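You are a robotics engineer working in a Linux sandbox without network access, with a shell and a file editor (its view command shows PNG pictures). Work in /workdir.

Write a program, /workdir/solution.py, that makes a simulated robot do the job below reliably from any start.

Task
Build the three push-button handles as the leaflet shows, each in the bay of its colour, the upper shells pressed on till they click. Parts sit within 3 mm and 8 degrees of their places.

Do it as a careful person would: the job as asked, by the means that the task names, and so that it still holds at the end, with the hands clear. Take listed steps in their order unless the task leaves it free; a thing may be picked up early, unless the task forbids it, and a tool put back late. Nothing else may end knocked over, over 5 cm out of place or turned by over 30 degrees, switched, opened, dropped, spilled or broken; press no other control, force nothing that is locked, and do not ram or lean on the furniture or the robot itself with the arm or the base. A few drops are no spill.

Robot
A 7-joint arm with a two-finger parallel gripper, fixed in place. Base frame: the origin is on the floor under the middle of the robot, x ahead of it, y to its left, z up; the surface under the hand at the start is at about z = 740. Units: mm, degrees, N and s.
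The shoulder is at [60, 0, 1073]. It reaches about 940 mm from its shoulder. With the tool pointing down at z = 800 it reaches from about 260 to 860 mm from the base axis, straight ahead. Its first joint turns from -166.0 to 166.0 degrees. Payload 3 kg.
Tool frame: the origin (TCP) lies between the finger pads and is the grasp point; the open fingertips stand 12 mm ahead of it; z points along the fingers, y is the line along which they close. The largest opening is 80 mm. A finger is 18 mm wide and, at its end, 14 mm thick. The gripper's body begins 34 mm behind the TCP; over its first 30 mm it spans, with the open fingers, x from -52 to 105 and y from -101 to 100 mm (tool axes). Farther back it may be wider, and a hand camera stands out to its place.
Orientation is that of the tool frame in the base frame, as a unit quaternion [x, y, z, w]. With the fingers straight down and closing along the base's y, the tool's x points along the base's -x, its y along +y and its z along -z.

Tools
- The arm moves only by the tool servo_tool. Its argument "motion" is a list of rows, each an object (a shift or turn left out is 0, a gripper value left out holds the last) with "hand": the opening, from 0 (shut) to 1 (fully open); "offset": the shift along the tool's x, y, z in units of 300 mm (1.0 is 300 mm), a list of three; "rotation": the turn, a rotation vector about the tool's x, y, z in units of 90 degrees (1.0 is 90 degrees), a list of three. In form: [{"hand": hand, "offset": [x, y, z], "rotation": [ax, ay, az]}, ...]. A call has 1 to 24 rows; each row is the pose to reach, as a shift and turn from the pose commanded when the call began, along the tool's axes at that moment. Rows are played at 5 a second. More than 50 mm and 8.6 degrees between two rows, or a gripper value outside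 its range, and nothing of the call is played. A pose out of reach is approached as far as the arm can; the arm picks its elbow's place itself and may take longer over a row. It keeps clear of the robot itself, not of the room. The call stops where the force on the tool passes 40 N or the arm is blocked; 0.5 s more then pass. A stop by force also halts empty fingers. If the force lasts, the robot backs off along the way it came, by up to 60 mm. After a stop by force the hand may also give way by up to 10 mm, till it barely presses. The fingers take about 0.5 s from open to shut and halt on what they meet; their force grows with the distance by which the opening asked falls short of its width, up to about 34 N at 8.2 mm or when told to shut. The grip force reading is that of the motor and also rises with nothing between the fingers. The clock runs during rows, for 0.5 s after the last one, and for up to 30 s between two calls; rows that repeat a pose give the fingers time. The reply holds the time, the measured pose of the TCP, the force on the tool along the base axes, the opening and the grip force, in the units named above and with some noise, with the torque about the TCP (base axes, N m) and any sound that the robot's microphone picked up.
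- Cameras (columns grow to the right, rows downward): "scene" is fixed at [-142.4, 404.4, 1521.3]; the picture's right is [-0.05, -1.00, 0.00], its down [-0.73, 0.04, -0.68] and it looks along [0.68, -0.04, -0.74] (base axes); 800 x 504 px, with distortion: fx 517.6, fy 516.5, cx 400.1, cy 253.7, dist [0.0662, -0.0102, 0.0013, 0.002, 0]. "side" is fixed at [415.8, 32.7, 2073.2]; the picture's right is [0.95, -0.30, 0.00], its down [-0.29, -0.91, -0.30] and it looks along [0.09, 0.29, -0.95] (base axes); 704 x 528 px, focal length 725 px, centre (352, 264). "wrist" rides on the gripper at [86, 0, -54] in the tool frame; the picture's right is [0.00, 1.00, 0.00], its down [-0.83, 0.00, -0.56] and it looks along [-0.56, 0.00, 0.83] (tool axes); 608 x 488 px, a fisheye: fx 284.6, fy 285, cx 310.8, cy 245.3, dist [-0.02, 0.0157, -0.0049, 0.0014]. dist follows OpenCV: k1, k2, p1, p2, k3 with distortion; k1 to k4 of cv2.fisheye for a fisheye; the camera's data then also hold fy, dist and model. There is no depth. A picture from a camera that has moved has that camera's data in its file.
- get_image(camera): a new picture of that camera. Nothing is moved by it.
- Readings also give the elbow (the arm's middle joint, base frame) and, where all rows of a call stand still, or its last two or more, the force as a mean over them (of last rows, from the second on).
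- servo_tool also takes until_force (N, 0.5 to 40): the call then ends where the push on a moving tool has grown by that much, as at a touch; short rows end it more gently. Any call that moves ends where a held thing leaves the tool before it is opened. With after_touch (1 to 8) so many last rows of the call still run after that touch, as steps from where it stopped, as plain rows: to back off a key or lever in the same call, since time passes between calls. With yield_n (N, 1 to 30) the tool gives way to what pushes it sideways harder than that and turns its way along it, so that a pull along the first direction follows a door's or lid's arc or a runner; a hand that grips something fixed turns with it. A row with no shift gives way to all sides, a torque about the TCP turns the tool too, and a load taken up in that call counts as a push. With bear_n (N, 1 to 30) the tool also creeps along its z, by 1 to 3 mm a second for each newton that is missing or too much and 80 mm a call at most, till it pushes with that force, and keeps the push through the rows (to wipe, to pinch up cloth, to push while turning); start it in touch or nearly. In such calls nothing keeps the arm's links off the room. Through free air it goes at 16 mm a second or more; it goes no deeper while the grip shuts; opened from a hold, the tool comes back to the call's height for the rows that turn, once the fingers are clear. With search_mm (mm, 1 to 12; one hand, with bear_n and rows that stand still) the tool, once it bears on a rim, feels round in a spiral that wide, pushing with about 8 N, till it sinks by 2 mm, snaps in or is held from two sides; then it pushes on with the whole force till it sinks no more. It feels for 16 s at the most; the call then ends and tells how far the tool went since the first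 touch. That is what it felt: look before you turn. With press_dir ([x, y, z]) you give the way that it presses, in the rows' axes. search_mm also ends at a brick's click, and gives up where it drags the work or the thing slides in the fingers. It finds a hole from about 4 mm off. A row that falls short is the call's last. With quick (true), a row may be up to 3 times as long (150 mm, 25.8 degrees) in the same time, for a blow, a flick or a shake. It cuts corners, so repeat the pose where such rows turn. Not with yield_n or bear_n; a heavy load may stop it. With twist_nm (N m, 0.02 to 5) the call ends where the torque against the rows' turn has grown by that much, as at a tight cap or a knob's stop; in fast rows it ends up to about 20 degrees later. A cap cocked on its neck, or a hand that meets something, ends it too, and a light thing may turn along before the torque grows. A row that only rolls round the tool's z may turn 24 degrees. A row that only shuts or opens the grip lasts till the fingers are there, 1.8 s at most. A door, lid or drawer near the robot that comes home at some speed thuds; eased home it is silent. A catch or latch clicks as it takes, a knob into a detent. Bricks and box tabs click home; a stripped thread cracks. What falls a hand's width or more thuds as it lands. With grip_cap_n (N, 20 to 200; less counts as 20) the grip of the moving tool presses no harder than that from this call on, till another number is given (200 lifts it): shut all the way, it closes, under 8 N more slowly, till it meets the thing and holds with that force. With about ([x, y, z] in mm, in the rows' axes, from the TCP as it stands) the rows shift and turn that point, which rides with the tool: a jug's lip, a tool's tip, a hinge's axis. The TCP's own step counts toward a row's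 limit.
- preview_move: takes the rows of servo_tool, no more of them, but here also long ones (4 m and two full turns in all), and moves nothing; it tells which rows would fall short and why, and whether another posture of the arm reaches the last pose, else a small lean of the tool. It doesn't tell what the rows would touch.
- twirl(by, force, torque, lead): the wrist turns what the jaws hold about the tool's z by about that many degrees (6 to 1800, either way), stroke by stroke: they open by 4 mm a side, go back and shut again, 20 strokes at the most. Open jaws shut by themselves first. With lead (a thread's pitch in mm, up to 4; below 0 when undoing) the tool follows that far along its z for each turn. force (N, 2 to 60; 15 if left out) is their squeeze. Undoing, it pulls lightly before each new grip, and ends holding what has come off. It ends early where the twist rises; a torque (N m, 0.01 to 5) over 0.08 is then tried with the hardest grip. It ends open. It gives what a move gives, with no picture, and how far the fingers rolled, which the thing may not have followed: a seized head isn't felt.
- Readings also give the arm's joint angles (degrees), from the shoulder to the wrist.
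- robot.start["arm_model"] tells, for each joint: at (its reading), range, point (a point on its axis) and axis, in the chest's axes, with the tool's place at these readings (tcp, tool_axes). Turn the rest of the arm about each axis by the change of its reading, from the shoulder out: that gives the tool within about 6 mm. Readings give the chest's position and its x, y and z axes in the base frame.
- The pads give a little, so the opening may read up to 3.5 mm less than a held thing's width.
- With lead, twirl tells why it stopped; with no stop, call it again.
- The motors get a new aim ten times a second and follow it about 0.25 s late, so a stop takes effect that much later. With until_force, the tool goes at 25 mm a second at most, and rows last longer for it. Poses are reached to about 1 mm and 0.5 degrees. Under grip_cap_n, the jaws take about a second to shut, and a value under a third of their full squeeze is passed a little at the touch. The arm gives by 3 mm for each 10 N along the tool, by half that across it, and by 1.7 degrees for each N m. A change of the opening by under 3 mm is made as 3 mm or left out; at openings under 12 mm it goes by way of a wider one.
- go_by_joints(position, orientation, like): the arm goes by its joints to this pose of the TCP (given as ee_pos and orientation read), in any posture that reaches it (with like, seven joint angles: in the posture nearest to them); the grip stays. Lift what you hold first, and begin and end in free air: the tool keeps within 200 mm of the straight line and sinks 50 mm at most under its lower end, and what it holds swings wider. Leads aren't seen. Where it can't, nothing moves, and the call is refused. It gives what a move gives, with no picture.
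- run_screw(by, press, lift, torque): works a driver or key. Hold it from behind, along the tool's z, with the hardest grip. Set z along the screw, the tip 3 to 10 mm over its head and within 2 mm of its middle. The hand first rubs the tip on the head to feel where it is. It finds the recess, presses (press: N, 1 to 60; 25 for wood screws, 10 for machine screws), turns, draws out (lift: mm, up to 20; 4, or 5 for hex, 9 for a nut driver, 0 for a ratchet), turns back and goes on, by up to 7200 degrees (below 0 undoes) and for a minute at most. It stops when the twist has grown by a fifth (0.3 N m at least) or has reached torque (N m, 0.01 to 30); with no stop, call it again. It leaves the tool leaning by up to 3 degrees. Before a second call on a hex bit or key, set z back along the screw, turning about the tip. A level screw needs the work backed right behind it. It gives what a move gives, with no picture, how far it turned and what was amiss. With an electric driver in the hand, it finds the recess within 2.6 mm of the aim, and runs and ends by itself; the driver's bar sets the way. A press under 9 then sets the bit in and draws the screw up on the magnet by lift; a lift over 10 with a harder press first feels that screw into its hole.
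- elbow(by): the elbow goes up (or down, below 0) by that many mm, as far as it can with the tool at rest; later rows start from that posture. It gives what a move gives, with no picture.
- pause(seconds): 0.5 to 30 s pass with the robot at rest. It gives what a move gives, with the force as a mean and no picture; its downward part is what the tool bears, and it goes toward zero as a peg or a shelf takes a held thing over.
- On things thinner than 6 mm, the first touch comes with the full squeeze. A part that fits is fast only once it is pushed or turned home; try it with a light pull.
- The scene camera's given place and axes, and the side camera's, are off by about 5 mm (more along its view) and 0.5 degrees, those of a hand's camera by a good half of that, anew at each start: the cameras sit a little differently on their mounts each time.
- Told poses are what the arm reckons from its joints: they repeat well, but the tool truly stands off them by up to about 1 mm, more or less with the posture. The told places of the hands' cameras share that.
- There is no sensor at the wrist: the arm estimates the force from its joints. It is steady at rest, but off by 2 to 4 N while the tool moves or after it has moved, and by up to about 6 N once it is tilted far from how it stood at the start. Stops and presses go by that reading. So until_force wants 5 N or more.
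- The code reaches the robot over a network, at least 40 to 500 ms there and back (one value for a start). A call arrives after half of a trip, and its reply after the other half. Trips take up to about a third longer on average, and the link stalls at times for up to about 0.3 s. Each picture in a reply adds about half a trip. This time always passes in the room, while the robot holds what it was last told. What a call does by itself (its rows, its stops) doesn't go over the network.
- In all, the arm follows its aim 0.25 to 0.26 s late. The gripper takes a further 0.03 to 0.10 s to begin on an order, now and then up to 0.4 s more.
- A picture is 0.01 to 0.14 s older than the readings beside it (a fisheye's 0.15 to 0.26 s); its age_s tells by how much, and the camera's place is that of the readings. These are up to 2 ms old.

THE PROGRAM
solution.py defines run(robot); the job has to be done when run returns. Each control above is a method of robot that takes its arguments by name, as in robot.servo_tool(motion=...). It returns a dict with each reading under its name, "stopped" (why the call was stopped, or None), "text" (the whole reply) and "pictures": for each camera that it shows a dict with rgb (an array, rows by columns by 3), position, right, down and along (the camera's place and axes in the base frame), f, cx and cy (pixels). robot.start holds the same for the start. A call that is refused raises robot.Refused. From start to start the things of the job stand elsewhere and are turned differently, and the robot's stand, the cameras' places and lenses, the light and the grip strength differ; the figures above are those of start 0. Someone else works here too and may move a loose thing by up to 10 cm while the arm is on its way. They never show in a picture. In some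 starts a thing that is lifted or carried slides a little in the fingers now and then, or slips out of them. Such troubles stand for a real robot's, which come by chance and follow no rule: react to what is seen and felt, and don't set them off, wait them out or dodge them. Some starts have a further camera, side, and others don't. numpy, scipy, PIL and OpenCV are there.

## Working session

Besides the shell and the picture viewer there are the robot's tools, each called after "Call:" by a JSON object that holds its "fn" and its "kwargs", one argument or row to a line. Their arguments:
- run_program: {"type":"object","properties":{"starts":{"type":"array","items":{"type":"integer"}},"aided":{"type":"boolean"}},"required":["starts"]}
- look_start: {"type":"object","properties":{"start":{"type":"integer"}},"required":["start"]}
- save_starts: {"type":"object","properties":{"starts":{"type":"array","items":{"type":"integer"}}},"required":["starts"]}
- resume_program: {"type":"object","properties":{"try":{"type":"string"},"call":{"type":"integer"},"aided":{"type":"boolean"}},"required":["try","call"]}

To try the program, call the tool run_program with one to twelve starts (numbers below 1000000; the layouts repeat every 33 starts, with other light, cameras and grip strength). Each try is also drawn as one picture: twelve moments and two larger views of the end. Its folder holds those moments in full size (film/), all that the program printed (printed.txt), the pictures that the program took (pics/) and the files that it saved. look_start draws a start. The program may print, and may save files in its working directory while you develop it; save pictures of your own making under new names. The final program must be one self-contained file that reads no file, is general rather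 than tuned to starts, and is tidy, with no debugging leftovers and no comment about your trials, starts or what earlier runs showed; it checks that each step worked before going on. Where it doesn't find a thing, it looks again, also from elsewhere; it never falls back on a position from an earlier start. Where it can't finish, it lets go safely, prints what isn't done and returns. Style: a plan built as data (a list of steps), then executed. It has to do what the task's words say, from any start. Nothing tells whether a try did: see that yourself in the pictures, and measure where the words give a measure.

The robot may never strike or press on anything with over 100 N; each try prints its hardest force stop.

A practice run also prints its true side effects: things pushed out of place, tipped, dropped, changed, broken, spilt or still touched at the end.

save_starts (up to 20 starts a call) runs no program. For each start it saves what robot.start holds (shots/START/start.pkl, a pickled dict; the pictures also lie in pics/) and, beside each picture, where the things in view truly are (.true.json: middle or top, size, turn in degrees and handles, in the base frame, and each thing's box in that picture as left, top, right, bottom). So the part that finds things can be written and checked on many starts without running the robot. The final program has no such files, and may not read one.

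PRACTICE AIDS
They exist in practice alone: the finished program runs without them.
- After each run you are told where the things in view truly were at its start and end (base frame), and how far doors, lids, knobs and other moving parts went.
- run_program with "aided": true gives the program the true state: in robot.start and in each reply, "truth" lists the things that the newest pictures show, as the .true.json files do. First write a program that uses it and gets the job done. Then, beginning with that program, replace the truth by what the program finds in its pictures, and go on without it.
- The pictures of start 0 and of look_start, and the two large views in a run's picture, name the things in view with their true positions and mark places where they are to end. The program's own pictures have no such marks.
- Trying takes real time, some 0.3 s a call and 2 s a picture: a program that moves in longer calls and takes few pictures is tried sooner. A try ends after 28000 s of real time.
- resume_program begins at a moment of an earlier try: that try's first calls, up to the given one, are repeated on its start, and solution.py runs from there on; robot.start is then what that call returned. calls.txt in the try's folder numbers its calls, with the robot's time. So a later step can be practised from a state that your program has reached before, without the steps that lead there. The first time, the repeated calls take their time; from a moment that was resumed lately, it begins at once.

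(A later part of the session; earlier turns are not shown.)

```bash
cd /workdir; cat src/j_find.py src/k_grip.py
```

```text
# ---------------------------------------------------------------- finding the boards and the parts

LEAFLET_FACES = [np.array([(195, y, -PLATE), (352, y, 262), (420, y, -PLATE)]) for y in (-214, 214, 352)]
LEAFLET_FACES += [np.array([(195, a, -PLATE), (195, b, -PLATE), (352, b, 262), (352, a, 262)])
                  for a, b in ((-214, 214), (352, 700))]
SCREWS = [ring(5.5, 0, x, 10) + (0, y, 0) for x in (-54, 54) for y in (-92, 92)]
BINS = 8


def fill(layer, view, points, value):
    pixels = np.clip(view.project(points), -2000, 2000)
    cv2.fillConvexPoly(layer, cv2.convexHull(np.round(pixels * 8).astype(np.int32)), value, shift=3)


def traced(view, T, sides):
    """The outline of a flat face in the picture, whose sides the lens bends (in eighths of a pixel)."""
    outline = np.vstack([np.linspace(a, b, 40) for a, b in sides])
    return [np.round(8 * np.clip(view.project(apply(T, outline)), -2000, 2000)).astype(np.int32)]


def surroundings(layer, where):
    """At each pixel, the usual value of a layer on the marked pixels round about."""
    size = layer.shape[::-1]
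    overall = np.median(layer[where > 0]) if where.any() else layer.mean()

    def smooth(values):
        small = cv2.resize(values.astype(np.float32), None, fx=1 / 8, fy=1 / 8, interpolation=cv2.INTER_AREA)
        return cv2.resize(cv2.GaussianBlur(small, (0, 0), 3), size)

    return ((smooth(layer * where) + 0.01 * overall) / (smooth(where) + 0.01)).astype(np.float32)


class Evidence:
    """What a picture shows beyond the bench, the jig and the things that are known already."""

    def __init__(self, view, jig, boards, parts):
        self.view = view
        self.open, self.plate, self.lines, self.labels, hollow = np.zeros((5,) + view.usable.shape, np.uint8)
        self.mark_furniture(jig, boards)
        for part in parts:
            if part.bay and part.kind.name == "lower":
                hollow |= self.covered(part)
            else:
                self.explain(part)
        tint = view.tint(np.stack(np.indices(view.usable.shape)[::-1], -1))
        light, warmth = view.image.mean(2), tint @ WARM
        shares = colour_shares(tint)
        coloured = np.maximum.reduce([shares[c] for c in COLOURS])
        bare_wood = self.open * (1 - self.plate) * (shares["wood"] > 0.8)
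        inside = cv2.erode(hollow, np.ones((9, 9), np.uint8))
        foreign = cv2.dilate(inside * (coloured < 0.5), np.ones((5, 5), np.uint8))
        self.lines, self.plate = np.where(hollow, 1 - foreign, self.lines), self.plate * (1 - inside)
        plain = ramp(surroundings(warmth, bare_wood) - warmth, 0.07, 0.18) * (1 - coloured)
        shade = light / surroundings(light, bare_wood)
        plate_shade = light / surroundings(light, self.open * self.plate * (1 - self.lines))
        dark = np.where(self.plate, ramp(plate_shade, 0.5, 0.35), ramp(shade, 0.9, 0.65) * (0.3 + 0.7 * plain))
        dark = dark * (1 - coloured)
        dull = (1 - self.lines) * (ramp(plate_shade, 0.95, 0.8) - 0.5)
        hole = ramp(shade, 0.7, 0.4)
        likings = {c: 2 * shares[c] - 1 for c in COLOURS}
        likings.update(dark=2 * dark - 1, hole=4 * hole - 1.5, brass=4 * shares["yellow"] - 1.5,
                       white=np.where(self.plate, -dark - coloured, 1.8 * plain - 0.8 - 1.5 * dark),
                       metal=np.where(self.plate, dull, 1.3 * plain - 0.3) - dark - coloured)
        for name in COLOURS + ("brass",):
            likings[name] = likings[name] * (1 - hollow)
        self.likings = {name: (layer * (1 - self.labels)).astype(np.float16) for name, layer in likings.items()}
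        strength = view.tensor[..., 0] + view.tensor[..., 2]
        self.busy = strength / (strength + 0.03 ** 2)

    def mark_furniture(self, jig, boards):
        """Mark where parts can show, where the jig's plate is, and the edges that the furniture makes."""
        view = self.view
        cv2.fillPoly(self.open, traced(view, jig, rectangle((-384, 330), (-407, 353), -PLATE)), 1, shift=3)
        for face in LEAFLET_FACES:
            cv2.fillPoly(self.open, traced(view, jig, loop(face)), 0, shift=3)
        self.open &= view.usable
        for z in (0, -PLATE):
            cv2.fillPoly(self.plate, traced(view, jig, rectangle((-62, 62), (-100, 100), z)), 1, shift=3)
        for shape, T in [(JIG, jig)] + boards:
            slab, *fittings = shape.pieces
            for z in (slab[:, 2].min(), slab[:, 2].max()):
                rim = rectangle(*np.c_[shape.low, shape.high][:2], z)
                cv2.polylines(self.lines, traced(view, T, rim), True, 1, 2, shift=3)
            for piece in fittings + (SCREWS if shape is JIG else []):
                fill(self.lines, view, apply(T, piece), 1)
        for y in BAY_Y.values():
            cv2.fillPoly(self.labels, traced(view, jig, rectangle((-59.5, -45.5), (y - 17, y + 17), 0)), 1, shift=3)
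        self.lines = cv2.dilate(self.lines | self.labels, np.ones((3, 3), np.uint8))

    def covered(self, part):
        taken = np.zeros_like(self.open)
        for piece in part.pieces:
            fill(taken, self.view, piece, 1)
            fill(taken, self.view, piece + part.kind.seems * Z, 1)
        return cv2.dilate(taken, np.ones((5, 5), np.uint8))

    def explain(self, part):
        self.open &= 1 - self.covered(part)

    def liking(self, colour, window=np.s_[:, :]):
        """From -1 to 1, how much more each pixel looks like this colour than like the ground that is there."""
        return self.likings[colour][window].astype(np.float32) * self.open[window]

    def window(self, pixels, margin):
        """The corner and the slices of the part of the picture round some pixels."""
        size, pixels = np.array(self.open.shape[::-1]), pixels.reshape(-1, 2)
        low = np.clip(pixels.min(0) - margin, 0, size - 2).astype(int)
        high = np.clip(pixels.max(0) + margin, low + 2, size).astype(int)
        return low, np.s_[low[1]:high[1], low[0]:high[0]]

    def edges(self, window):
        """For each direction, how near a new edge that runs across it is."""
        tensor = self.view.tensor[window]
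        angle = np.arange(BINS) * np.pi / BINS
        across = tensor @ np.array([np.cos(angle) ** 2, np.sin(2 * angle), np.sin(angle) ** 2], np.float32)
        total = tensor[..., :1] + tensor[..., 2:]
        layers = (across / (total + 1e-7)) ** 3 * across / (across + 0.03 ** 2)
        fresh = (self.open[window] & (1 - self.lines[window]))[..., None]
        return cv2.GaussianBlur(np.where(fresh, layers - 0.15, 0).astype(np.float32), (0, 0), 1.3)

    def merit(self, point):
        """How well the picture shows the surroundings of a point."""
        view = self.view
        around = point + 14 * np.vstack([np.eye(3), -np.eye(3)[:2]])
        sight = view.eye - point
        distance = np.linalg.norm(sight)
        return view.shows(view.project(around)).mean() ** 4 * ramp(sight[2] / distance, 0.25, 0.6) * 150 / distance


def best_views(evidence, point, count=3):
    """The few pictures that show a point best, from directions that differ."""
    merit = np.array([e.merit(point) for e in evidence])
    sights = unit([e.view.eye - point for e in evidence])
    chosen = []
    while len(chosen) < count and merit.max() > 0.12:
        chosen.append(evidence[merit.argmax()])
        merit = merit * ramp(np.linalg.norm(sights - sights[merit.argmax()], axis=1), 0.05, 0.5)
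    return chosen


def fused(evidence, layers, places):
    """A map over places, averaged from the pictures that show each one from near by."""
    total = weights = 0
    for e, layer in zip(evidence, layers):
        pixels = e.view.project(places)
        weight = e.view.shows(pixels) * (170 / np.linalg.norm(places - e.view.eye, axis=-1)) ** 4
        total, weights = total + weight * e.view.sample(pixels, layer), weights + weight
    return (total / (weights + 0.03)).astype(np.float32)


def find_boards(views, jig):
    """The two light boards, by the step in brightness round their rims."""
    cell = 3.0
    places = apply(jig, grid(np.arange(-400, 330, cell), np.arange(-430, 370, cell), 1))
    slopes = weights = 0
    for view in views:
        pixels = view.project(places)
        light = cv2.GaussianBlur(np.log(view.sample(pixels).mean(-1) + 20), (0, 0), 1)
        shown = cv2.erode(view.shows(pixels).astype(np.uint8), np.ones((7, 7), np.uint8))
        weight = (shown * (170 / np.linalg.norm(places - view.eye, axis=-1)) ** 4)[..., None]
        slopes, weights = slopes + weight * np.tanh(np.stack(np.gradient(light), -1) / 0.06), weights + weight
    slopes = (slopes / (weights + 0.03)).astype(np.float32)
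    scores = []
    for yaw in range(0, 180, 3):
        rim = np.zeros((101, 101, 2), np.float32)
        for a, b in rectangle((-110, 110), (-82.5, 82.5), 0):
            i, j, _ = np.round(apply(turn(Z, yaw), np.linspace(a, b, 40)) / cell + 50).astype(int).T
            rim[i, j] = apply(turn(Z, yaw + 90), unit(b - a))[:2] / 160
        scores.append(sum(cv2.filter2D(slopes[..., k], -1, rim[..., k], borderType=cv2.BORDER_CONSTANT) for k in (0, 1)))
    scores, boards = np.array(scores), []
    scores[:, np.linalg.norm(places - jig[:3, 3], axis=-1) < 120] = 0
    for _ in BOARDS:
        k, i, j = np.unravel_index(scores.argmax(), scores.shape)
        scores[:, np.linalg.norm(places - places[i, j], axis=-1) < 150] = 0
        near = sorted(views, key=lambda v: np.linalg.norm(v.eye - places[i, j]))[:6]
        near = [v for v in views if np.linalg.norm(v.eye - places[i, j]) < 330] or near
        T = pose(places[i, j], jig[:3, :3]) @ shift(0, 0, -9) @ turn(Z, 3 * k)
        T = adjust(near, BOARDS[0], T, (10, 8, 6), (10, 10, 0.02), (0.002, 0.002, 5))[0]
        tries = [(shape, adjust(near, shape, T @ turn(Z, flip), (6, 4, 2), (10, 10, 0.02), (0.002, 0.002, 5))[0])
                 for shape, flip in ((BOARDS[0], 0), (BOARDS[1], 0), (BOARDS[1], 180))]
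        boards.append(max(tries, key=lambda t: agreement(near, *t) + 0.15 * (t[0] is BOARDS[1])))
    return boards


def attitudes(kind):
    """The ways a part may lie, turned about the vertical or propped up by an edge, with its lowest point at 0."""
    props = [turn(Y, a) for a in (-32, -16, 16, 32) + ((-48, 44) if kind.name == "socket" else ())]
    props += [turn(X, a) for a in (-20, 20)]
    props = props if kind.name != "catch" else [turn(axis, a) for axis in (X, Y) for a in (-28, 28)]
    ways = kind.rests + [prop @ kind.rests[0] for prop in props if not kind.is_round]
    ways += [turn(Y, a) for a in (20, 75, 135) if kind.is_round]
    poses = []
    for way in ways:
        middle = apply(way, kind.shape.middle)
        way = shift(-middle[0], -middle[1], -apply(way, kind.shape.corners)[:, 2].min()) @ way
        spun = kind.is_round and abs(way[2, 2]) > 0.99
        poses += [turn(Z, yaw) @ way for yaw in range(0, 1 if spun else 360, 10 if kind.is_shell else 15)]
    return np.array(poses)


ATTITUDES = {name: attitudes(kind) for name, kind in KINDS.items()}


def guesses(kind, colour, evidence, point, levels, radius, count):
    """The likeliest rough poses of a part near a point, tried in every attitude and on each level."""
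    shape = kind.shape
    poses = np.concatenate([shift(point[0], point[1], z) @ ATTITUDES[kind.name] for z in levels])
    moves = grid(*[np.linspace(-radius, radius, 2 * math.ceil(radius / 2.2) + 1)] * 2).reshape(-1, 3)
    moves = moves[np.linalg.norm(moves, axis=1) < 1.1 * radius]
    pick = np.random.default_rng(0)
    edge = pick.permutation(len(shape.points))[:170 if not kind.is_round else 300]
    spot = pick.permutation(len(kind.skin))[:170]
    paints, paint = np.unique(kind.paint[spot], return_inverse=True)
    score = np.zeros((len(poses), len(moves)), np.float32)
    for e in evidence:
        view = e.view
        steps = np.round(view.project(point + moves) - view.project(point)).astype(int)
        points, spots = spread(poses, shape.points[edge]), spread(poses, kind.skin[spot])
        pixels, spot_pixels = view.project(points), view.project(spots)
        along = view.project(spread(poses, shape.points[edge] + shape.along[edge])) - pixels
        low, window = e.window(pixels, np.abs(steps).max() + 8)
        layers = [e.liking(colour if p == "own" else p, window) for p in paints]
        pad = np.abs(steps).max() + 1
        table = np.pad(np.dstack([e.edges(window)] + layers), ((pad, pad), (pad, pad), (0, 0)))
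        sight = np.einsum("hi,hij->hj", unit(view.eye - point)[None], poses[:, :3, :3])
        a, b = sight @ shape.left[edge].T, sight @ shape.right[edge].T
        shown = (a * b < 0) | (shape.sharp[edge] & (np.minimum(a, b) > 0.15))
        scale = view.focal[0] / np.linalg.norm(view.eye - point)
        weight = np.c_[shown * np.linalg.norm(along, axis=-1) * shape.length[edge] * len(shape.points) / len(edge),
                       np.maximum(sight @ kind.normals[spot].T, 0) * kind.patch * scale / 5 * len(kind.skin) / len(spot)]
        layer = np.c_[np.round(np.arctan2(along[..., 0], -along[..., 1]) * BINS / np.pi).astype(int) % BINS,
                      np.tile(BINS + paint, (len(poses), 1))]
        cells = np.clip(np.round(np.concatenate([pixels, spot_pixels], 1)) - low, 0, np.array(layers[0].shape[::-1]) - 1)
        cells = cells.astype(int) + pad
        strides = np.array([table.shape[2], table.shape[2] * table.shape[1]])
        index, offsets, table = cells @ strides + layer, steps @ strides, table.ravel()
        for h, used in enumerate(weight > 0):
            score[h] += weight[h, used].astype(np.float32) @ table[index[h, used, None] + offsets]
    found = []
    score = score - np.abs(score) * 0.1 * (poses[:, 2, 2:3] < 0.5) * kind.is_shell
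    for h in np.argsort(-score.max(1)):
        T = pose(moves[score[h].argmax()]) @ poses[h]
        if all(differs(kind, T, other, 5, 25) for other in found):
            found.append(T)
            if len(found) == count:
                break
    return found


def mismatch(kind, A, B):
    """Distance and angle between two poses of a part, leaving out turns that change nothing."""
    distance = np.linalg.norm(apply(A, kind.shape.middle) - apply(B, kind.shape.middle))
    if kind.is_round:
        return distance, math.degrees(math.acos(np.clip(A[:3, 2] @ B[:3, 2], -1, 1)))
    return distance, min(apart(A @ turn(X, roll), B)[1] for roll in range(0, 360 if kind.name == "socket" else 1, 90))


def differs(kind, A, B, mm, degrees):
    distance, angle = mismatch(kind, A, B)
    return distance > mm or angle > degrees


class Sighting:
    """A part's pose fitted to some pictures, with how well it accounts for them.

    level: keep the part's tilt as it is given.
    """

    def __init__(self, kind, colour, T, evidence, level=False, reaches=(6, 4, 3, 2, 2)):
        self.kind, self.colour, self.level = kind, colour, level
        degrees = (0.01, 0.01, 10) if level else 10
        self.pose, seen = adjust([e.view for e in evidence], kind.shape, T, reaches, 3, degrees)
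< truncated lines 274-281 >
...erty
    def true_pose(self):
        return shift(0, 0, -self.kind.seems) @ self.pose

    @property
    def clear(self):
        """Good enough to go by without a closer look."""
        return self.edges > 0.48 and self.rating > 150

    @property
    def fair(self):
        """Good enough to go by after a close look."""
        return self.edges > 0.4 and self.latest > 0.3 and self.rating > 80

    def weigh(self, e, T):
        view, kind = e.view, self.kind
        m = Match(view, kind.shape, T, 2)
        pixels = view.project(m.points)
        fresh = view.sample(pixels, e.open, cv2.INTER_NEAREST) * (1 - 0.75 * view.sample(pixels, e.lines, cv2.INTER_NEAREST))
        eye = apply(inv(T), view.eye)
        scale = view.focal[0] / np.linalg.norm(eye)
        corner, window = e.window(view.project(apply(T, kind.shape.corners)), 5 * scale)
        painted = np.zeros_like(e.open)
        names = sorted({coat[0] for coat in kind.coats})
        for name, patch, facing in kind.coats:
            if facing is None or (eye - patch.mean(0)) @ facing > 0:
                fill(painted, view, apply(T, patch), names.index(name) + 1)
        paint = {name: e.liking(self.colour if name == "own" else name, window)[painted[window] == number].sum()
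                 for number, name in enumerate(names, 1)}
        inside = (painted[window] * e.open[window] > 0).astype(np.uint8)
        away = cv2.distanceTransform((painted[window] == 0).astype(np.uint8), cv2.DIST_L2, 3) / scale
        main = self.colour if kind.is_shell else kind.coats[-1 if kind.name != "catch" else 1][0]
        paint["spill"] = -1.5 * np.maximum(e.liking(main, window), 0)[(away > 2) & (away < 5)].sum()
        area = inside.sum()
        for column, row in np.round(pixels - corner).astype(int):
            cv2.circle(inside, (column, row), round(1.3 * scale + 1), 0, -1)
        stray = (e.busy[window] * inside).sum()
        return np.array([(m.hit * fresh) @ m.length, fresh @ m.length, sum(paint.values()) / (5 * scale),
                         area / (5 * scale), stray / (5 * scale), paint.get("brass", 0) / scale ** 2])


def nearest_rest(kind, T):
    """The nearest way of lying on a flat top: its number, the angle to it, and the pose so levelled."""
    up = T[2, :3]
    if kind.is_round:
        spins = [turn(Z, heading(up) - 180)]
    else:
        spins = [turn(X, roll) for roll in range(0, 360 if kind.name == "socket" else 1, 90)]
    options = [(number, apply(spin, rest[2, :3])) for number, rest in enumerate(kind.rests) for spin in spins]
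    number, resting_up = max(options, key=lambda option: option[1] @ up)
    levelled = about(apply(T, kind.shape.middle), align(T[:3, :3] @ resting_up, Z)) @ T
    return number, apart(T, levelled)[1], levelled


def identify(kinds, colour, evidence, point, levels, radius, seeds=(), count=8):
    """The sighting that best accounts for what the pictures show near a point."""
    found = []
    for kind in kinds:
        starts = guesses(kind, colour, evidence, point, np.add(levels, kind.seems), radius, count)
        starts += [shift(0, 0, kind.seems) @ T for T in seeds]
        tries = sorted((Sighting(kind, colour, T, evidence) for T in starts), key=lambda s: -s.rating)
        for sighting in tries[:3]:
            found.append(Sighting(kind, colour, sighting.pose, evidence, reaches=(5, 4, 3, 2, 2)))
            _, angle, levelled = nearest_rest(kind, found[-1].pose)
            if angle < (24 if kind.is_round else 5 if kind.is_shell else 10):
                found.append(Sighting(kind, colour, levelled, evidence, True, (4, 3, 2, 2)))
    return max(found, key=lambda s: s.rating)


def levels_near(relief, point):
    """The heights of the tops that a part near a point may rest on."""
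    around = point + grid(*[np.arange(-12, 13, 4)] * 2).reshape(-1, 3)
    heights = np.sort(around[:, 2] - relief.above(around))
    levels = [heights[0]]
    for z in heights[:-3]:
        if z > levels[-1] + 5:
            levels.append(z)
    return levels[:3]


def peaks(evidence, relief, colour, tried):
    """The places where the pictures most suggest a shell of this colour, or a small part if colour is None."""
    cell = 3.0
    places = apply(relief.frame, grid(np.arange(-388, 330, cell), np.arange(-412, 353, cell)))
    places[..., 2] += np.minimum(-relief.above(places), 1) + 10
    if colour:
        layers = [np.maximum(e.liking(colour), 0) for e in evidence]
    else:
        layers = [e.busy * (1 - e.lines) * e.open + 0.5 * np.maximum(0, np.maximum(e.liking("dark"), e.liking("metal")))
                  for e in evidence]
    layers = [cv2.blur(layer, (5, 5)) for layer in layers]
    score = cv2.GaussianBlur(fused(evidence, layers, places), (0, 0), (13 if colour else 6) / cell)
    score[cv2.dilate(score, np.ones((5, 5))) > score] = 0
    for point in tried:
        score[np.linalg.norm((places - point)[..., :2], axis=-1) < 8] = 0
    order = np.argsort(-score, axis=None)[:25]
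    return [(score.flat[k], places.reshape(-1, 3)[k]) for k in order if score.flat[k] > 0.04]

# ---------------------------------------------------------------- ways to hold a part

FACES = {  # the closing axis, the box between two faces, and the area of them that makes a firm hold
    "lower": [(Y, box((-28, 28), (-17, 17), (7.5, 15)), 135)],
    "upper": [(Y, box((-28, 28), (-17, 17), (0, 7.5)), 125)],
    "socket": [(Y, box((-10, 18), (-6, 6), (-6, 6)), 105), (X, box((-18, 18), (-6, 6), (-6, 6)), 130)],
    "catch": [(Y, box((-8, 8), (-8, 8), (0, 19)), 105), (Z, box((-8, 8), (-8, 8), (0, 19)), 105),
              (X, box((-8, 8), (-8, 8), (12, 19)), 125), (X, box((-13.4, 8), (-2.8, 2.8), (0, 11.7)), 80)],
    "button": [(Y, box((-2, 2), (-7, 7), (10.5, 18.5)), 28), (Y, box((-2, 2), (-9.5, 9.5), (8, 10.5)), 28)]}
SLANTS = [turn(X, a) @ turn(Z, b) for a in (0, -12, 12, -24, 24) for b in (0, -15, 15, -30, 30)][1:]
FINGER_TIP = box((-9, 9), (0, 14), (TIP,))


class Pinches:
    """The tool poses, in a part's frame, at which the pads hold it; with the width held and each one's worth."""

    def __init__(self, kind):
        found = []
        for axis, slab, enough in FACES[kind.name]:
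            low, high = slab.min(0), slab.max(0)
            middle, width = (low + high) / 2, (high - low) @ axis
            patch = box(*[[m] if k else np.arange(a + 0.25, b, 0.5) for a, b, m, k in zip(low, high, middle, axis)])
            wider = kind.skin[np.abs((kind.skin - middle) @ axis) > width / 2 + 0.6] if not kind.is_shell else patch[:0]
            for sign, pitch in itertools.product((1,) if kind.is_round else (1, -1), range(0, 360, 10)):
                T = pose(middle) @ align(Y, axis) @ turn(Z, 90 - 90 * sign) @ turn(Y, pitch)
                face, ledge, body = (apply(inv(T), p) for p in (patch, wider, kind.shape.corners))
                xs = np.arange(-24, 25, 6) if kind.is_shell else np.arange(-12, 13, 3)
                zs = np.arange(math.floor(face[:, 2].min()) - TIP + 3, face[:, 2].max() - TIP + 8)
                across, along = self.under(face, xs, zs, 0)
                area = across @ along.T / 4
                x, z = ((across * face[:, k]) @ along.T / (4 * area + 1e-9) for k in (0, 2))
                off = np.abs(x - apply(inv(T), kind.shape.middle)[0]) + np.abs(x - xs[:, None]) + np.abs(z - zs - 5) / 2
                worth = np.minimum(area / enough, 1) - 0.008 * off
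                across, along = self.under(ledge, xs, zs, 1.0)
                fine = (worth > 0.2) & (across @ along.T == 0) & (body[:, 2].min() - zs > -30)
                found += [(T @ shift(xs[i], 0, zs[j]), width, worth[i, j]) for i, j in np.argwhere(fine)]
        self.poses, self.widths, self.worth = map(np.array, zip(*found))

    @staticmethod
    def under(points, xs, zs, margin):
        """Which points lie within the pad's width and within its length, for each shift of the tool."""
        x, z = points[:, 0] - xs[:, None], points[:, 2] - zs[:, None]
        return 1.0 * (np.abs(x) < 9 + margin), 1.0 * ((z < TIP + margin) & (z > -6.5 - margin))


PINCHES = {name: Pinches(kind) for name, kind in KINDS.items()}


def alike(kind, T):
    """All the poses in which a part looks as it does at T."""
    if kind.is_round:
        T = T @ turn(Z, heading(T[2, :3]) if abs(T[2, 2]) < 0.999 else 0)
        return np.array([T @ turn(Z, spin) for spin in range(0, 360, 15)])
    return np.array([T @ turn(X, roll) for roll in range(0, 360 if kind.name == "socket" else 1, 90)])


def breadth(kind, holds):
    """The opening that just lets the whole part through, for tool poses in its frame."""
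    y = kind.shape.corners @ holds[:, :3, 1].T - np.einsum("ni,ni->n", holds[:, :3, 3], holds[:, :3, 1])
    return 2 * np.abs(y).max(0)


def way_out(tools):
    """The most upward direction in which the open fingers slide off a part."""
    y = tools[..., :3, 1]
    return unit(Z - y * y[..., 2:])


def fingers_above(relief, tools, gaps, points, radius):
    """How high both fingers stand over everything, for each tool pose with its own opening."""
    out = (tools[:, :3, 1] * gaps[:, None] / 2)[:, None]
    return np.minimum(relief.above(spread(tools, points) + out, radius).min(1),
                      relief.above(spread(tools, points * (1, -1, 1)) - out, radius).min(1))


def room(arm, relief, tools, shut, opened):
    """From 0 to 1, how much room the arm and the hand have at each pose; -inf where they have none."""
    shut, opened = np.broadcast_to(shut, len(tools)), np.broadcast_to(opened, len(tools))
    live = np.flatnonzero((lean(tools) < 85) & (np.abs(tools[:, 2, 1]) < 0.65) & (opened <= 80))
    live = live[fingers_above(relief, tools[live], opened[live], FINGER_TIP, 1) > 0.6]
    keys = np.round(np.c_[tools[live, :3, 1:3].reshape(-1, 6) * 20, tools[live, :3, 3] / 25])
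    _, first, group = np.unique(keys, axis=0, return_index=True, return_inverse=True)
    live = live[arm.reaches(relief, tools[live[first]])[group.ravel()]]
    scores = np.full(len(tools), -np.inf)
    for batch in np.array_split(live, len(live) // 500 + 1):
        batch = batch[relief.clears(tools[batch], BODY_SKIN, 4, 3)]
        T, gaps = tools[batch], opened[batch]
        low = np.minimum(*(fingers_above(relief, T, g, FINGER_SKIN, 1) for g in (shut[batch], gaps)))
        higher = T.copy()
        higher[:, :3, 3] += 12 * way_out(T)
        low = np.minimum(low, fingers_above(relief, higher, gaps, FINGER_SKIN, 1))
        score = 0.3 * ramp(low, 0.6, 1.8) + 0.2 * relief.clears(T, BODY_SKIN, 12, 8)
        score += sum(0.25 * (fingers_above(relief, T, gaps, FINGER_SKIN, radius) > 0.6) for radius in (2, 4))
        scores[batch] = np.where(low > 0.6, score, -np.inf)
    return scores - 0.012 * lean(tools)


def seatings(arm, relief, kind, seat, holds, widths):
    """For each way of holding a part, the best of the like poses of its seat and how well the hand fits there."""
    seats = alike(kind, seat)[::2 if kind.is_round else 1]
    tools = (seats[:, None] @ holds).reshape(-1, 4, 4)
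    widths, opened = (np.tile(w, len(seats)) for w in (widths, breadth(kind, holds) + 4))
    scores = (room(arm, relief, tools, widths, opened) - 0.1 * np.abs(tools[:, :3, 0] @ seat[:3, 1])).reshape(len(seats), -1)
    return seats[scores.argmax(0)], scores.max(0)


def layings(kind, holds):
    """For each way of holding a part, the tool's best pose over a bare top for letting it go, and its merit.

    The more upright the part comes to lie, the better.
    """
    rests = np.concatenate([rest @ alike(kind, np.eye(4)) for rest in kind.rests])[:, 2, :3]
    overturned = np.where(kind.name == "socket", np.abs(rests[:, 0]), np.arccos(np.clip(rests[:, 2], -1, 1)) / (np.pi / 2))
    settles = {"lower": 70, "upper": 70, "socket": 45, "catch": 28, "button": 24}[kind.name]
    best, tools = np.full(len(holds), -np.inf), np.tile(np.eye(4), (len(holds), 1, 1))
    for pitch in range(-80, 81, 5):
        tool = turn(Y, pitch) @ DOWN
        ups = holds[:, :3, :3] @ tool[2, :3]
        height = np.einsum("ni,ni->n", holds[:, :3, 3], ups) - (kind.shape.corners @ ups.T).min(0)
        angles = np.degrees(np.arccos(np.clip(ups @ rests.T, -1, 1)))
        hand = min(apply(tool, FINGER_TIP)[:, 2].min() - 0.9, apply(tool, BODY_SKIN)[:, 2].min() - 4)
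        fall = np.maximum(-hand - height, 0)
        merit = (-6 * overturned - angles / 20 - 8 * (angles > settles)).max(1) - 0.01 * abs(pitch) - 0.6 * fall
        better = merit > best
        best[better], tools[better] = merit[better], tool
        tools[better, 2, 3] = (height + fall)[better]
    return tools, best


class Grasp:
    """A tool pose for taking a part, with the opening before and the width after; direct: it can go to its seat so."""

    def __init__(self, tool, hold, opening, width, direct, firm):
        self.tool, self.hold, self.opening, self.width, self.direct, self.firm = tool, hold, opening, width, direct, firm


def choose_grasp(arm, relief, part, seat):
    """The best way to take a part for its seat or, failing that, for laying it down elsewhere; None if there is none."""
    kind, pinches = part.kind, PINCHES[part.kind.name]
    poses = alike(kind, part.pose)
    for firm in (True, False):
        holds, widths, worth = pinches.poses, pinches.widths, pinches.worth
        straight = holds
        if not firm:
            some = np.flatnonzero(worth > 0.45)[::5]
            straight = np.tile(holds[some], (len(SLANTS), 1, 1))
            holds = np.concatenate([holds[some] @ about((0, 0, 7), slant) for slant in SLANTS])
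            widths = np.tile(widths[some], len(SLANTS))
            worth = np.concatenate([worth[some] - apart(slant, np.eye(4))[1] / 40 for slant in SLANTS])
        tools = (poses[:, None] @ holds).reshape(-1, 4, 4)
        which = np.tile(np.arange(len(holds)), len(poses))
        wide = breadth(kind, holds)[which]
        opening = np.maximum(wide + 4, widths[which] + 10)
        score = room(arm, relief, tools, widths[which], opening)
        if score.max() < 0.5:
            tight = room(arm, relief, tools, widths[which], wide + 4) - 0.3
            opening, score = np.where(tight > score, wide + 4, opening), np.maximum(score, tight)
        score += 3 * worth[which] + 0.15 * np.einsum("nij,ij->n", tools[:, :3, :3], arm.at[:3, :3])
        usable = np.unique(which[np.isfinite(score)])
        for direct in (True, False)[0 if firm and seat is not None else 1:] if len(usable) else ():
            after = np.full(len(holds), -np.inf)
            if direct:
                after[usable] = seatings(arm, relief, kind, seat, holds[usable], widths[usable])[1]
                after[worth < 0.42] = -np.inf
            else:
                after[usable] = layings(kind, straight[usable])[1]
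            total = score + after[which]
            best = total.argmax()
            if np.isfinite(total[best]):
                return Grasp(tools[best], straight[which[best]], opening[best], widths[which[best]], direct, firm)
    return None
```

```bash
cd /workdir; cat src/l_scout.py
```

```text
# ---------------------------------------------------------------- looking round the bench


def looking(yaw, pitch, slant, distance):
    """The tool pose whose camera sees the origin from a distance, along a line slanted from the vertical."""
    axes = turn(Z, yaw) @ turn(Y, -pitch) @ DOWN
    sight = apply(turn(Z, yaw) @ turn(Y, -slant), -Z)
    return pose(-distance * sight - apply(axes, CAMERA)) @ axes


CLOSE_LOOKS = np.array([looking(yaw, pitch, slant, distance) for yaw in range(0, 360, 30) for distance in (110, 140, 190)
                        for pitch, slant in ((0, 0), (0, 20), (0, 38), (20, 20), (20, 45), (-20, 0), (32, 50))])
TURNED_LOOKS = [looking(yaw, pitch, slant, 170) for yaw, pitch, slant in (
    (-80, -15, 10), (-80, 20, 42), (0, 20, 42), (80, 20, 42), (80, -15, 10), (165, 0, 30))]
HIDES = {"lower": (), "socket": ("lower",), "catch": ("lower",), "button": ("lower", "catch"),
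         "upper": ("lower", "socket", "catch")}
SURVEY = [(x, y, -PLATE) for k, x in enumerate((-270, -120, 20)) for y in (300, 150, 0, -150, -290)[::(-1) ** k]]


class Scout:
    """Finds the jig, the boards and the parts, and keeps track of them."""

    def __init__(self, arm):
        self.arm = arm
        self.jig, self.ground, self.boards, self.parts, self.misleading = None, None, [], [], []

    def set_jig(self, T):
        self.jig = pose(T[:3, 3]) @ turn(Z, heading(T[:3, 0]))
        furniture = [apply(self.jig, piece) for piece in FURNITURE] + JIG.placed(self.jig)
        self.ground = Relief(self.jig).plus(furniture + [p for shape, T in self.boards for p in shape.placed(T)])

    def relief(self, *without):
        return self.ground.plus(piece for part in self.parts if part not in without for piece in part.pieces)

    def blanket(self):
        """The relief with room left for parts that may lie anywhere."""
        return self.relief().plus([apply(self.jig, box(*TABLE, (-PLATE, 26)))])

    def look(self, relief, tools):
        """A picture from the first of these poses that the hand can get to; None if there is none."""
        for tool in tools:
            if self.arm.reaches(relief, tool[None])[0]:
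                try:
                    self.arm.travel(relief, tool)
                    return self.arm.picture()
                except NoWay:
                    pass
        return None

    def look_at(self, point, seen=(), near=None):
        """A close picture of a point from a direction that differs from those of the views seen."""
        relief, tools, near = self.blanket(), pose(point) @ CLOSE_LOOKS, self.arm.at if near is None else near
        sights = spread(tools, CAMERA[None])[:, 0] - point
        score = room(self.arm, relief, tools, self.arm.gap, self.arm.gap) - np.linalg.norm(sights, axis=1) / 60
        score += 0.3 * np.einsum("nij,ij->n", tools[:, :3, :3], near[:3, :3]) + 2 * unit(sights)[:, 2] * (not seen)
        for view in seen:
            score += 3 * ramp(np.linalg.norm(unit(sights) - unit(view.eye - point), axis=1), 0, 0.65)
        view = self.look(relief, [tools[k] for k in np.argsort(-score)[:12] if np.isfinite(score[k])])
        if view is None:
            raise NoWay("no place to look from")
        return view

    def jig_sightings(self):
        """Rough poses of the jig from the fixed cameras, from the hand's camera and from new pictures."""
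        robot = self.arm.robot
        for fresh in (False, True):
            for camera in sorted(robot.start["pictures"]):
                picture = (robot.get_image(camera=camera) if fresh else robot.start)["pictures"][camera]
                score, T = spot_jig_in(View(picture))
                if score > 0.55:
                    yield T
            for angle in (40, 0, 80, -40):
                tool = turn(Z, angle) @ shift(400, 0, TABLE_LEVEL + 340) @ DOWN
                if fresh and self.arm.line(tool):
                    score, T = spot_jig_in(self.arm.picture())
                    if score > 0.55:
                        yield T

    def find_jig(self):
        """Find the jig, and learn from it how the hand's camera sits and which colour cast it has."""
        self.arm.mount, self.arm.cast = None, (0, 0)
        for rough in self.jig_sightings():
            self.set_jig(rough)
            view = self.look(self.blanket(), [self.jig @ looking(yaw, 0, 20, 230) for yaw in (0, 60, -60)])
            score, T = spot_jig_in(view) if view else (0, None)
            if score < 0.55:
                continue
            self.set_jig(adjust([view], JIG, T, (10, 8, 6, 4, 3, 2), (30, 30, 1), (0.1, 0.1, 10), slack=0.01)[0])
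            relief = self.blanket()
            views = [view] + [v for v in (self.look(relief, [self.jig @ tool]) for tool in TURNED_LOOKS) if v]
            mount, T = calibrate(views, self.jig)
            if len(views) > 3 and agreement(views, JIG, T) > 0.45:
                self.set_jig(T)
                plate = apply(T, grid(np.arange(-36, 57, 4), np.arange(-92, 93, 4)).reshape(-1, 3))
                self.arm.mount = mount
                self.arm.cast = np.median(np.vstack([v.tint(v.project(plate)) for v in views]), 0)
                return
        raise Stuck("the jig is not to be seen")

    def pictures_of(self, places, height):
        relief, views = self.blanket(), []
        for place in places:
            ways = ((0, 0, 0), (0, 15, 8), (40, 0, 15), (-40, 0, 15), (0, 20, 25), (0, 20, 40))
            views.append(self.look(relief, [self.jig @ pose(place) @ looking(*way, height) for way in ways]))
        return [view for view in views if view]

    def survey(self):
        """Look over the whole bench and note the boards and all loose parts anew."""
        views = self.pictures_of(SURVEY, 175)
        self.boards = find_boards(views, self.jig)
        self.set_jig(self.jig)
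        self.parts = [part for part in self.parts if part.bay]
        self.search(views)

    def feel_height(self):
        """Touch a bare place of the jig's plate, and correct the camera's height by what is felt."""
        arm, relief = self.arm, self.relief()
        spots = [self.jig @ shift(0, y, TIP) @ turn(Z, yaw) @ DOWN for y in (0, 31, -31, 62, -62) for yaw in (0, 180)]
        arm.set_gap(0, 0)
        for tool in spots:
            free = relief.clears(tool[None], finger_points(0), 2, -0.1)[0] and relief.clears(tool[None], BODY_SKIN, 4, 4)[0]
            view = self.look(relief, [shift(0, 0, 36) @ tool]) if free else None
            if view:
                tool = self.register(view) @ tool
                arm.line(shift(0, 0, 5) @ tool, 6, until_force=8)
                touched = not arm.line(shift(0, 0, -7) @ tool, 1.5, until_force=6)
                error = arm.at[2, 3] - tool[2, 3]
                arm.rise(40)
                if touched and abs(error) < 4:
                    arm.mount = pose(error * view.pose[2, :3]) @ arm.mount
                    self.boards = [(shape, shift(0, 0, error) @ T) for shape, T in self.boards]
                    self.set_jig(shift(0, 0, error) @ self.jig)
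                    for part in self.parts:
                        part.pose = shift(0, 0, error) @ part.pose
                    return

    def missing(self, colour):
        """The shells of a colour, or the small parts if colour is None, that are not all accounted for."""
        known = [part.kind for part in self.parts if part.colour == colour]
        return [kind for kind in (SHELLS if colour else INNARDS) if known.count(kind) < (1 if colour else 3)]

    def complete(self):
        return not any(self.missing(colour) for colour in COLOURS + (None,))

    def search(self, views, centre=None, radius=np.inf):
        """Find the missing parts in these views, with a closer look where they leave doubt."""
        evidence = [Evidence(view, self.jig, self.boards, self.parts) for view in views]

        def note(sighting):
            self.parts.append(Part(sighting.kind, sighting.colour, sighting.true_pose))
            for e in evidence:
                e.explain(self.parts[-1])

        for colour in COLOURS + (None,):
            tried, doubtful = [], []
            while self.missing(colour) and len(tried) < (4 if colour else 18 if centre is None else 6):
                places = [p for _, p in peaks(evidence, self.ground, colour, tried)
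                          if centre is None or np.linalg.norm(p - centre) < radius]
                if not places:
                    break
                tried.append(places[0])
                near = best_views(evidence, places[0], 4)
                if near:
                    kinds = self.missing(colour) if colour else INNARDS
                    sighting = identify(kinds, colour, near, places[0], self.levels(places[0]), 11)
                    if sighting.clear and all(np.linalg.norm(p - places[0]) > 20 for p in self.misleading):
                        note(sighting)
                    else:
                        doubtful.append(sighting)
            for sighting in sorted(doubtful, key=lambda s: -s.rating)[:8 if centre is None else 3]:
                point = apply(sighting.pose, sighting.kind.shape.middle)
                if self.missing(colour) and all(np.linalg.norm(part.middle - point) > 9 for part in self.parts):
                    closer = self.look_round(point)
                    if closer:
                        sighting = self.sight(self.missing(colour) if colour else INNARDS, colour, closer, point, 10)
                        if sighting.fair:
                            note(sighting)

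    def look_round(self, point, views=(), count=2):
        """These views of a point, made up to a number with close ones from other sides as far as there are any."""
        views = list(views)
        try:
            while len(views) < count:
                views.append(self.look_at(point, views))
        except NoWay:
            pass
        return views

    def levels(self, point, part=None):
        """The heights at which a part near a point may rest, the floors of the seated lower shells included."""
        levels = levels_near(self.relief(*(other for other in self.parts if other is part or not other.bay)), point)
        for lower in (self.seated(KINDS["lower"], bay) for bay in COLOURS):
            if lower and lower.kind.shape.distance(apply(inv(lower.pose), point[None]) * (1, 1, 0) + 12 * Z)[0] < 0:
                return [lower.pose[2, 3] + z for z in (4, 10, 15, 21)]
        return levels

    def sight(self, kinds, colour, views, point, radius, part=None):
        """What some close views show near a point; part: the one that is expected there."""
        others = [other for other in self.parts if other is not part]
        evidence = [Evidence(view, self.jig, self.boards, others) for view in views]
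        return identify(kinds, colour, evidence, point, self.levels(point, part), radius, [part.pose] if part else ())

    def confirm(self, part, views):
        """Correct a loose part's pose from close views; if it is not there, look for it and raise Stuck."""
        sighting = self.sight([part.kind], part.colour, views, part.middle, 8, part)
        if not sighting.fair:
            self.misleading.append(part.middle)
            self.lose(part, part.middle)
            raise Stuck("the part is not where it was expected")
        part.pose = sighting.true_pose

    def lose(self, part, point):
        """Forget where a part was and look for it: round a point, then in the bays, then everywhere."""
        self.parts.remove(part)
        x, y, _ = apply(inv(self.jig), point)
        around = [(np.clip(x + dx, -330, 90), np.clip(y + dy, -340, 320), -PLATE)
                  for dx, dy in ((-70, -65), (-70, 65), (40, 65), (40, -65))]
        self.search(self.pictures_of(around, 165), point, 170)
        for middle in (apply(self.jig, (0, y, 12)) for y in BAY_Y.values()):
            if not self.complete() and np.linalg.norm(middle - point) < 130:
                self.search(self.look_round(middle), middle, 55)
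        if not self.complete():
            self.survey()

    def register(self, view, held=()):
        """The shift and turn by which the jig is seen to stand off its place from this posture of the arm."""
        blockers = [(part.kind.shape, part.pose) for part in self.parts if np.linalg.norm(part.middle - self.jig[:3, 3]) < 170]
        T = adjust([view], JIG, self.jig, (5, 4, 3, 2, 2), 1.5, 0.2, blockers + list(held), 0.01)[0]
        return T @ inv(self.jig)

    def seated(self, kind, bay):
        return next((part for part in self.parts if part.kind is kind and part.bay == bay), None)

    def seat(self, kind, bay):
        """The pose that a part has in its bay, going by the parts that are there already."""
        lower, catch = self.seated(KINDS["lower"], bay), self.seated(KINDS["catch"], bay)
        T = self.jig @ shift(0, BAY_Y[bay], 0)
        if lower and kind.name != "lower":
            T = pose((lower.pose - T)[:3, 3] * (0.6, 0.6, 0)) @ T
        T = T @ kind.seat
        if catch and kind.name == "button":
            T = pose((catch.pose - T)[:3, 3] * (0.8, 0.8, 0)) @ T
        return T

    def lead_in(self, kind, bay):
        """A shift from a part's seat that it keeps on its way down, and the height at which it gives it up.

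        So the catch's nose passes the socket's end, and the upper shell's hole goes over the button.
        """
        button = self.seated(KINDS["button"], bay)
        if kind.name == "catch":
            return [(2.2 * self.jig[:3, 0], 13.0)]
        if kind.name == "upper" and button:
            return [((button.middle - apply(self.seat(kind, bay), (12, 0, 0))) * (0.8, 0.8, 0), 3.5)]
        return []

    def measure(self, part, views):
        """The pose of a part that should sit in its bay, and how well the views bear it out."""
        blockers = [(JIG, self.jig)] + [
            (other.kind.shape.screen if other.kind.name == "lower" else other.kind.shape, other.pose)
            for other in self.parts if other.bay and other is not part]
        T = adjust(views, part.kind.shape, shift(0, 0, part.kind.seems) @ part.pose, (5, 4, 3, 2, 2), 2, 4, blockers, 0.2)[0]
        return shift(0, 0, -part.kind.seems) @ T, agreement(views, part.kind.shape, T, blockers)

    def sits(self, part, views):
        """Whether the views show a part in its seat; if so, its pose is corrected by them."""
        kind = part.kind
        T, seen = self.measure(part, [view.within(self.register(view)) for view in views])
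        seat = self.jig @ shift(0, BAY_Y[part.bay], 0) @ kind.seat
        off = apply(T, kind.shape.middle) - apply(seat, kind.shape.middle)
        if seen < 0.4 or np.linalg.norm(off[:2]) > 2.8 or abs(off[2]) > 2.5 or mismatch(kind, T, seat)[1] > 6.5:
            return False
        part.pose = pose(off * (1, 1, 0)) @ seat
        return True

    def inspect(self, bay, views=()):
        """Check from two sides the parts that show in a bay; one that doesn't sit right counts as loose again."""
        parts = [part for part in (self.seated(kind, bay) for kind in reversed(KINDS.values())) if part]
        hidden = {name for part in parts for name in HIDES[part.kind.name]}
        views = self.look_round(parts[0].middle, views) if parts else []
        for part in parts:
            if part.kind.name not in hidden and not self.sits(part, views):
                more = self.look_round(part.middle, views, len(views) + 2)[-2:]
                if not self.sits(part, more):
                    part.bay = None
                    self.confirm(part, views[-1:] + more)
                    raise Stuck(f"the {part.kind.name} does not sit right")
```

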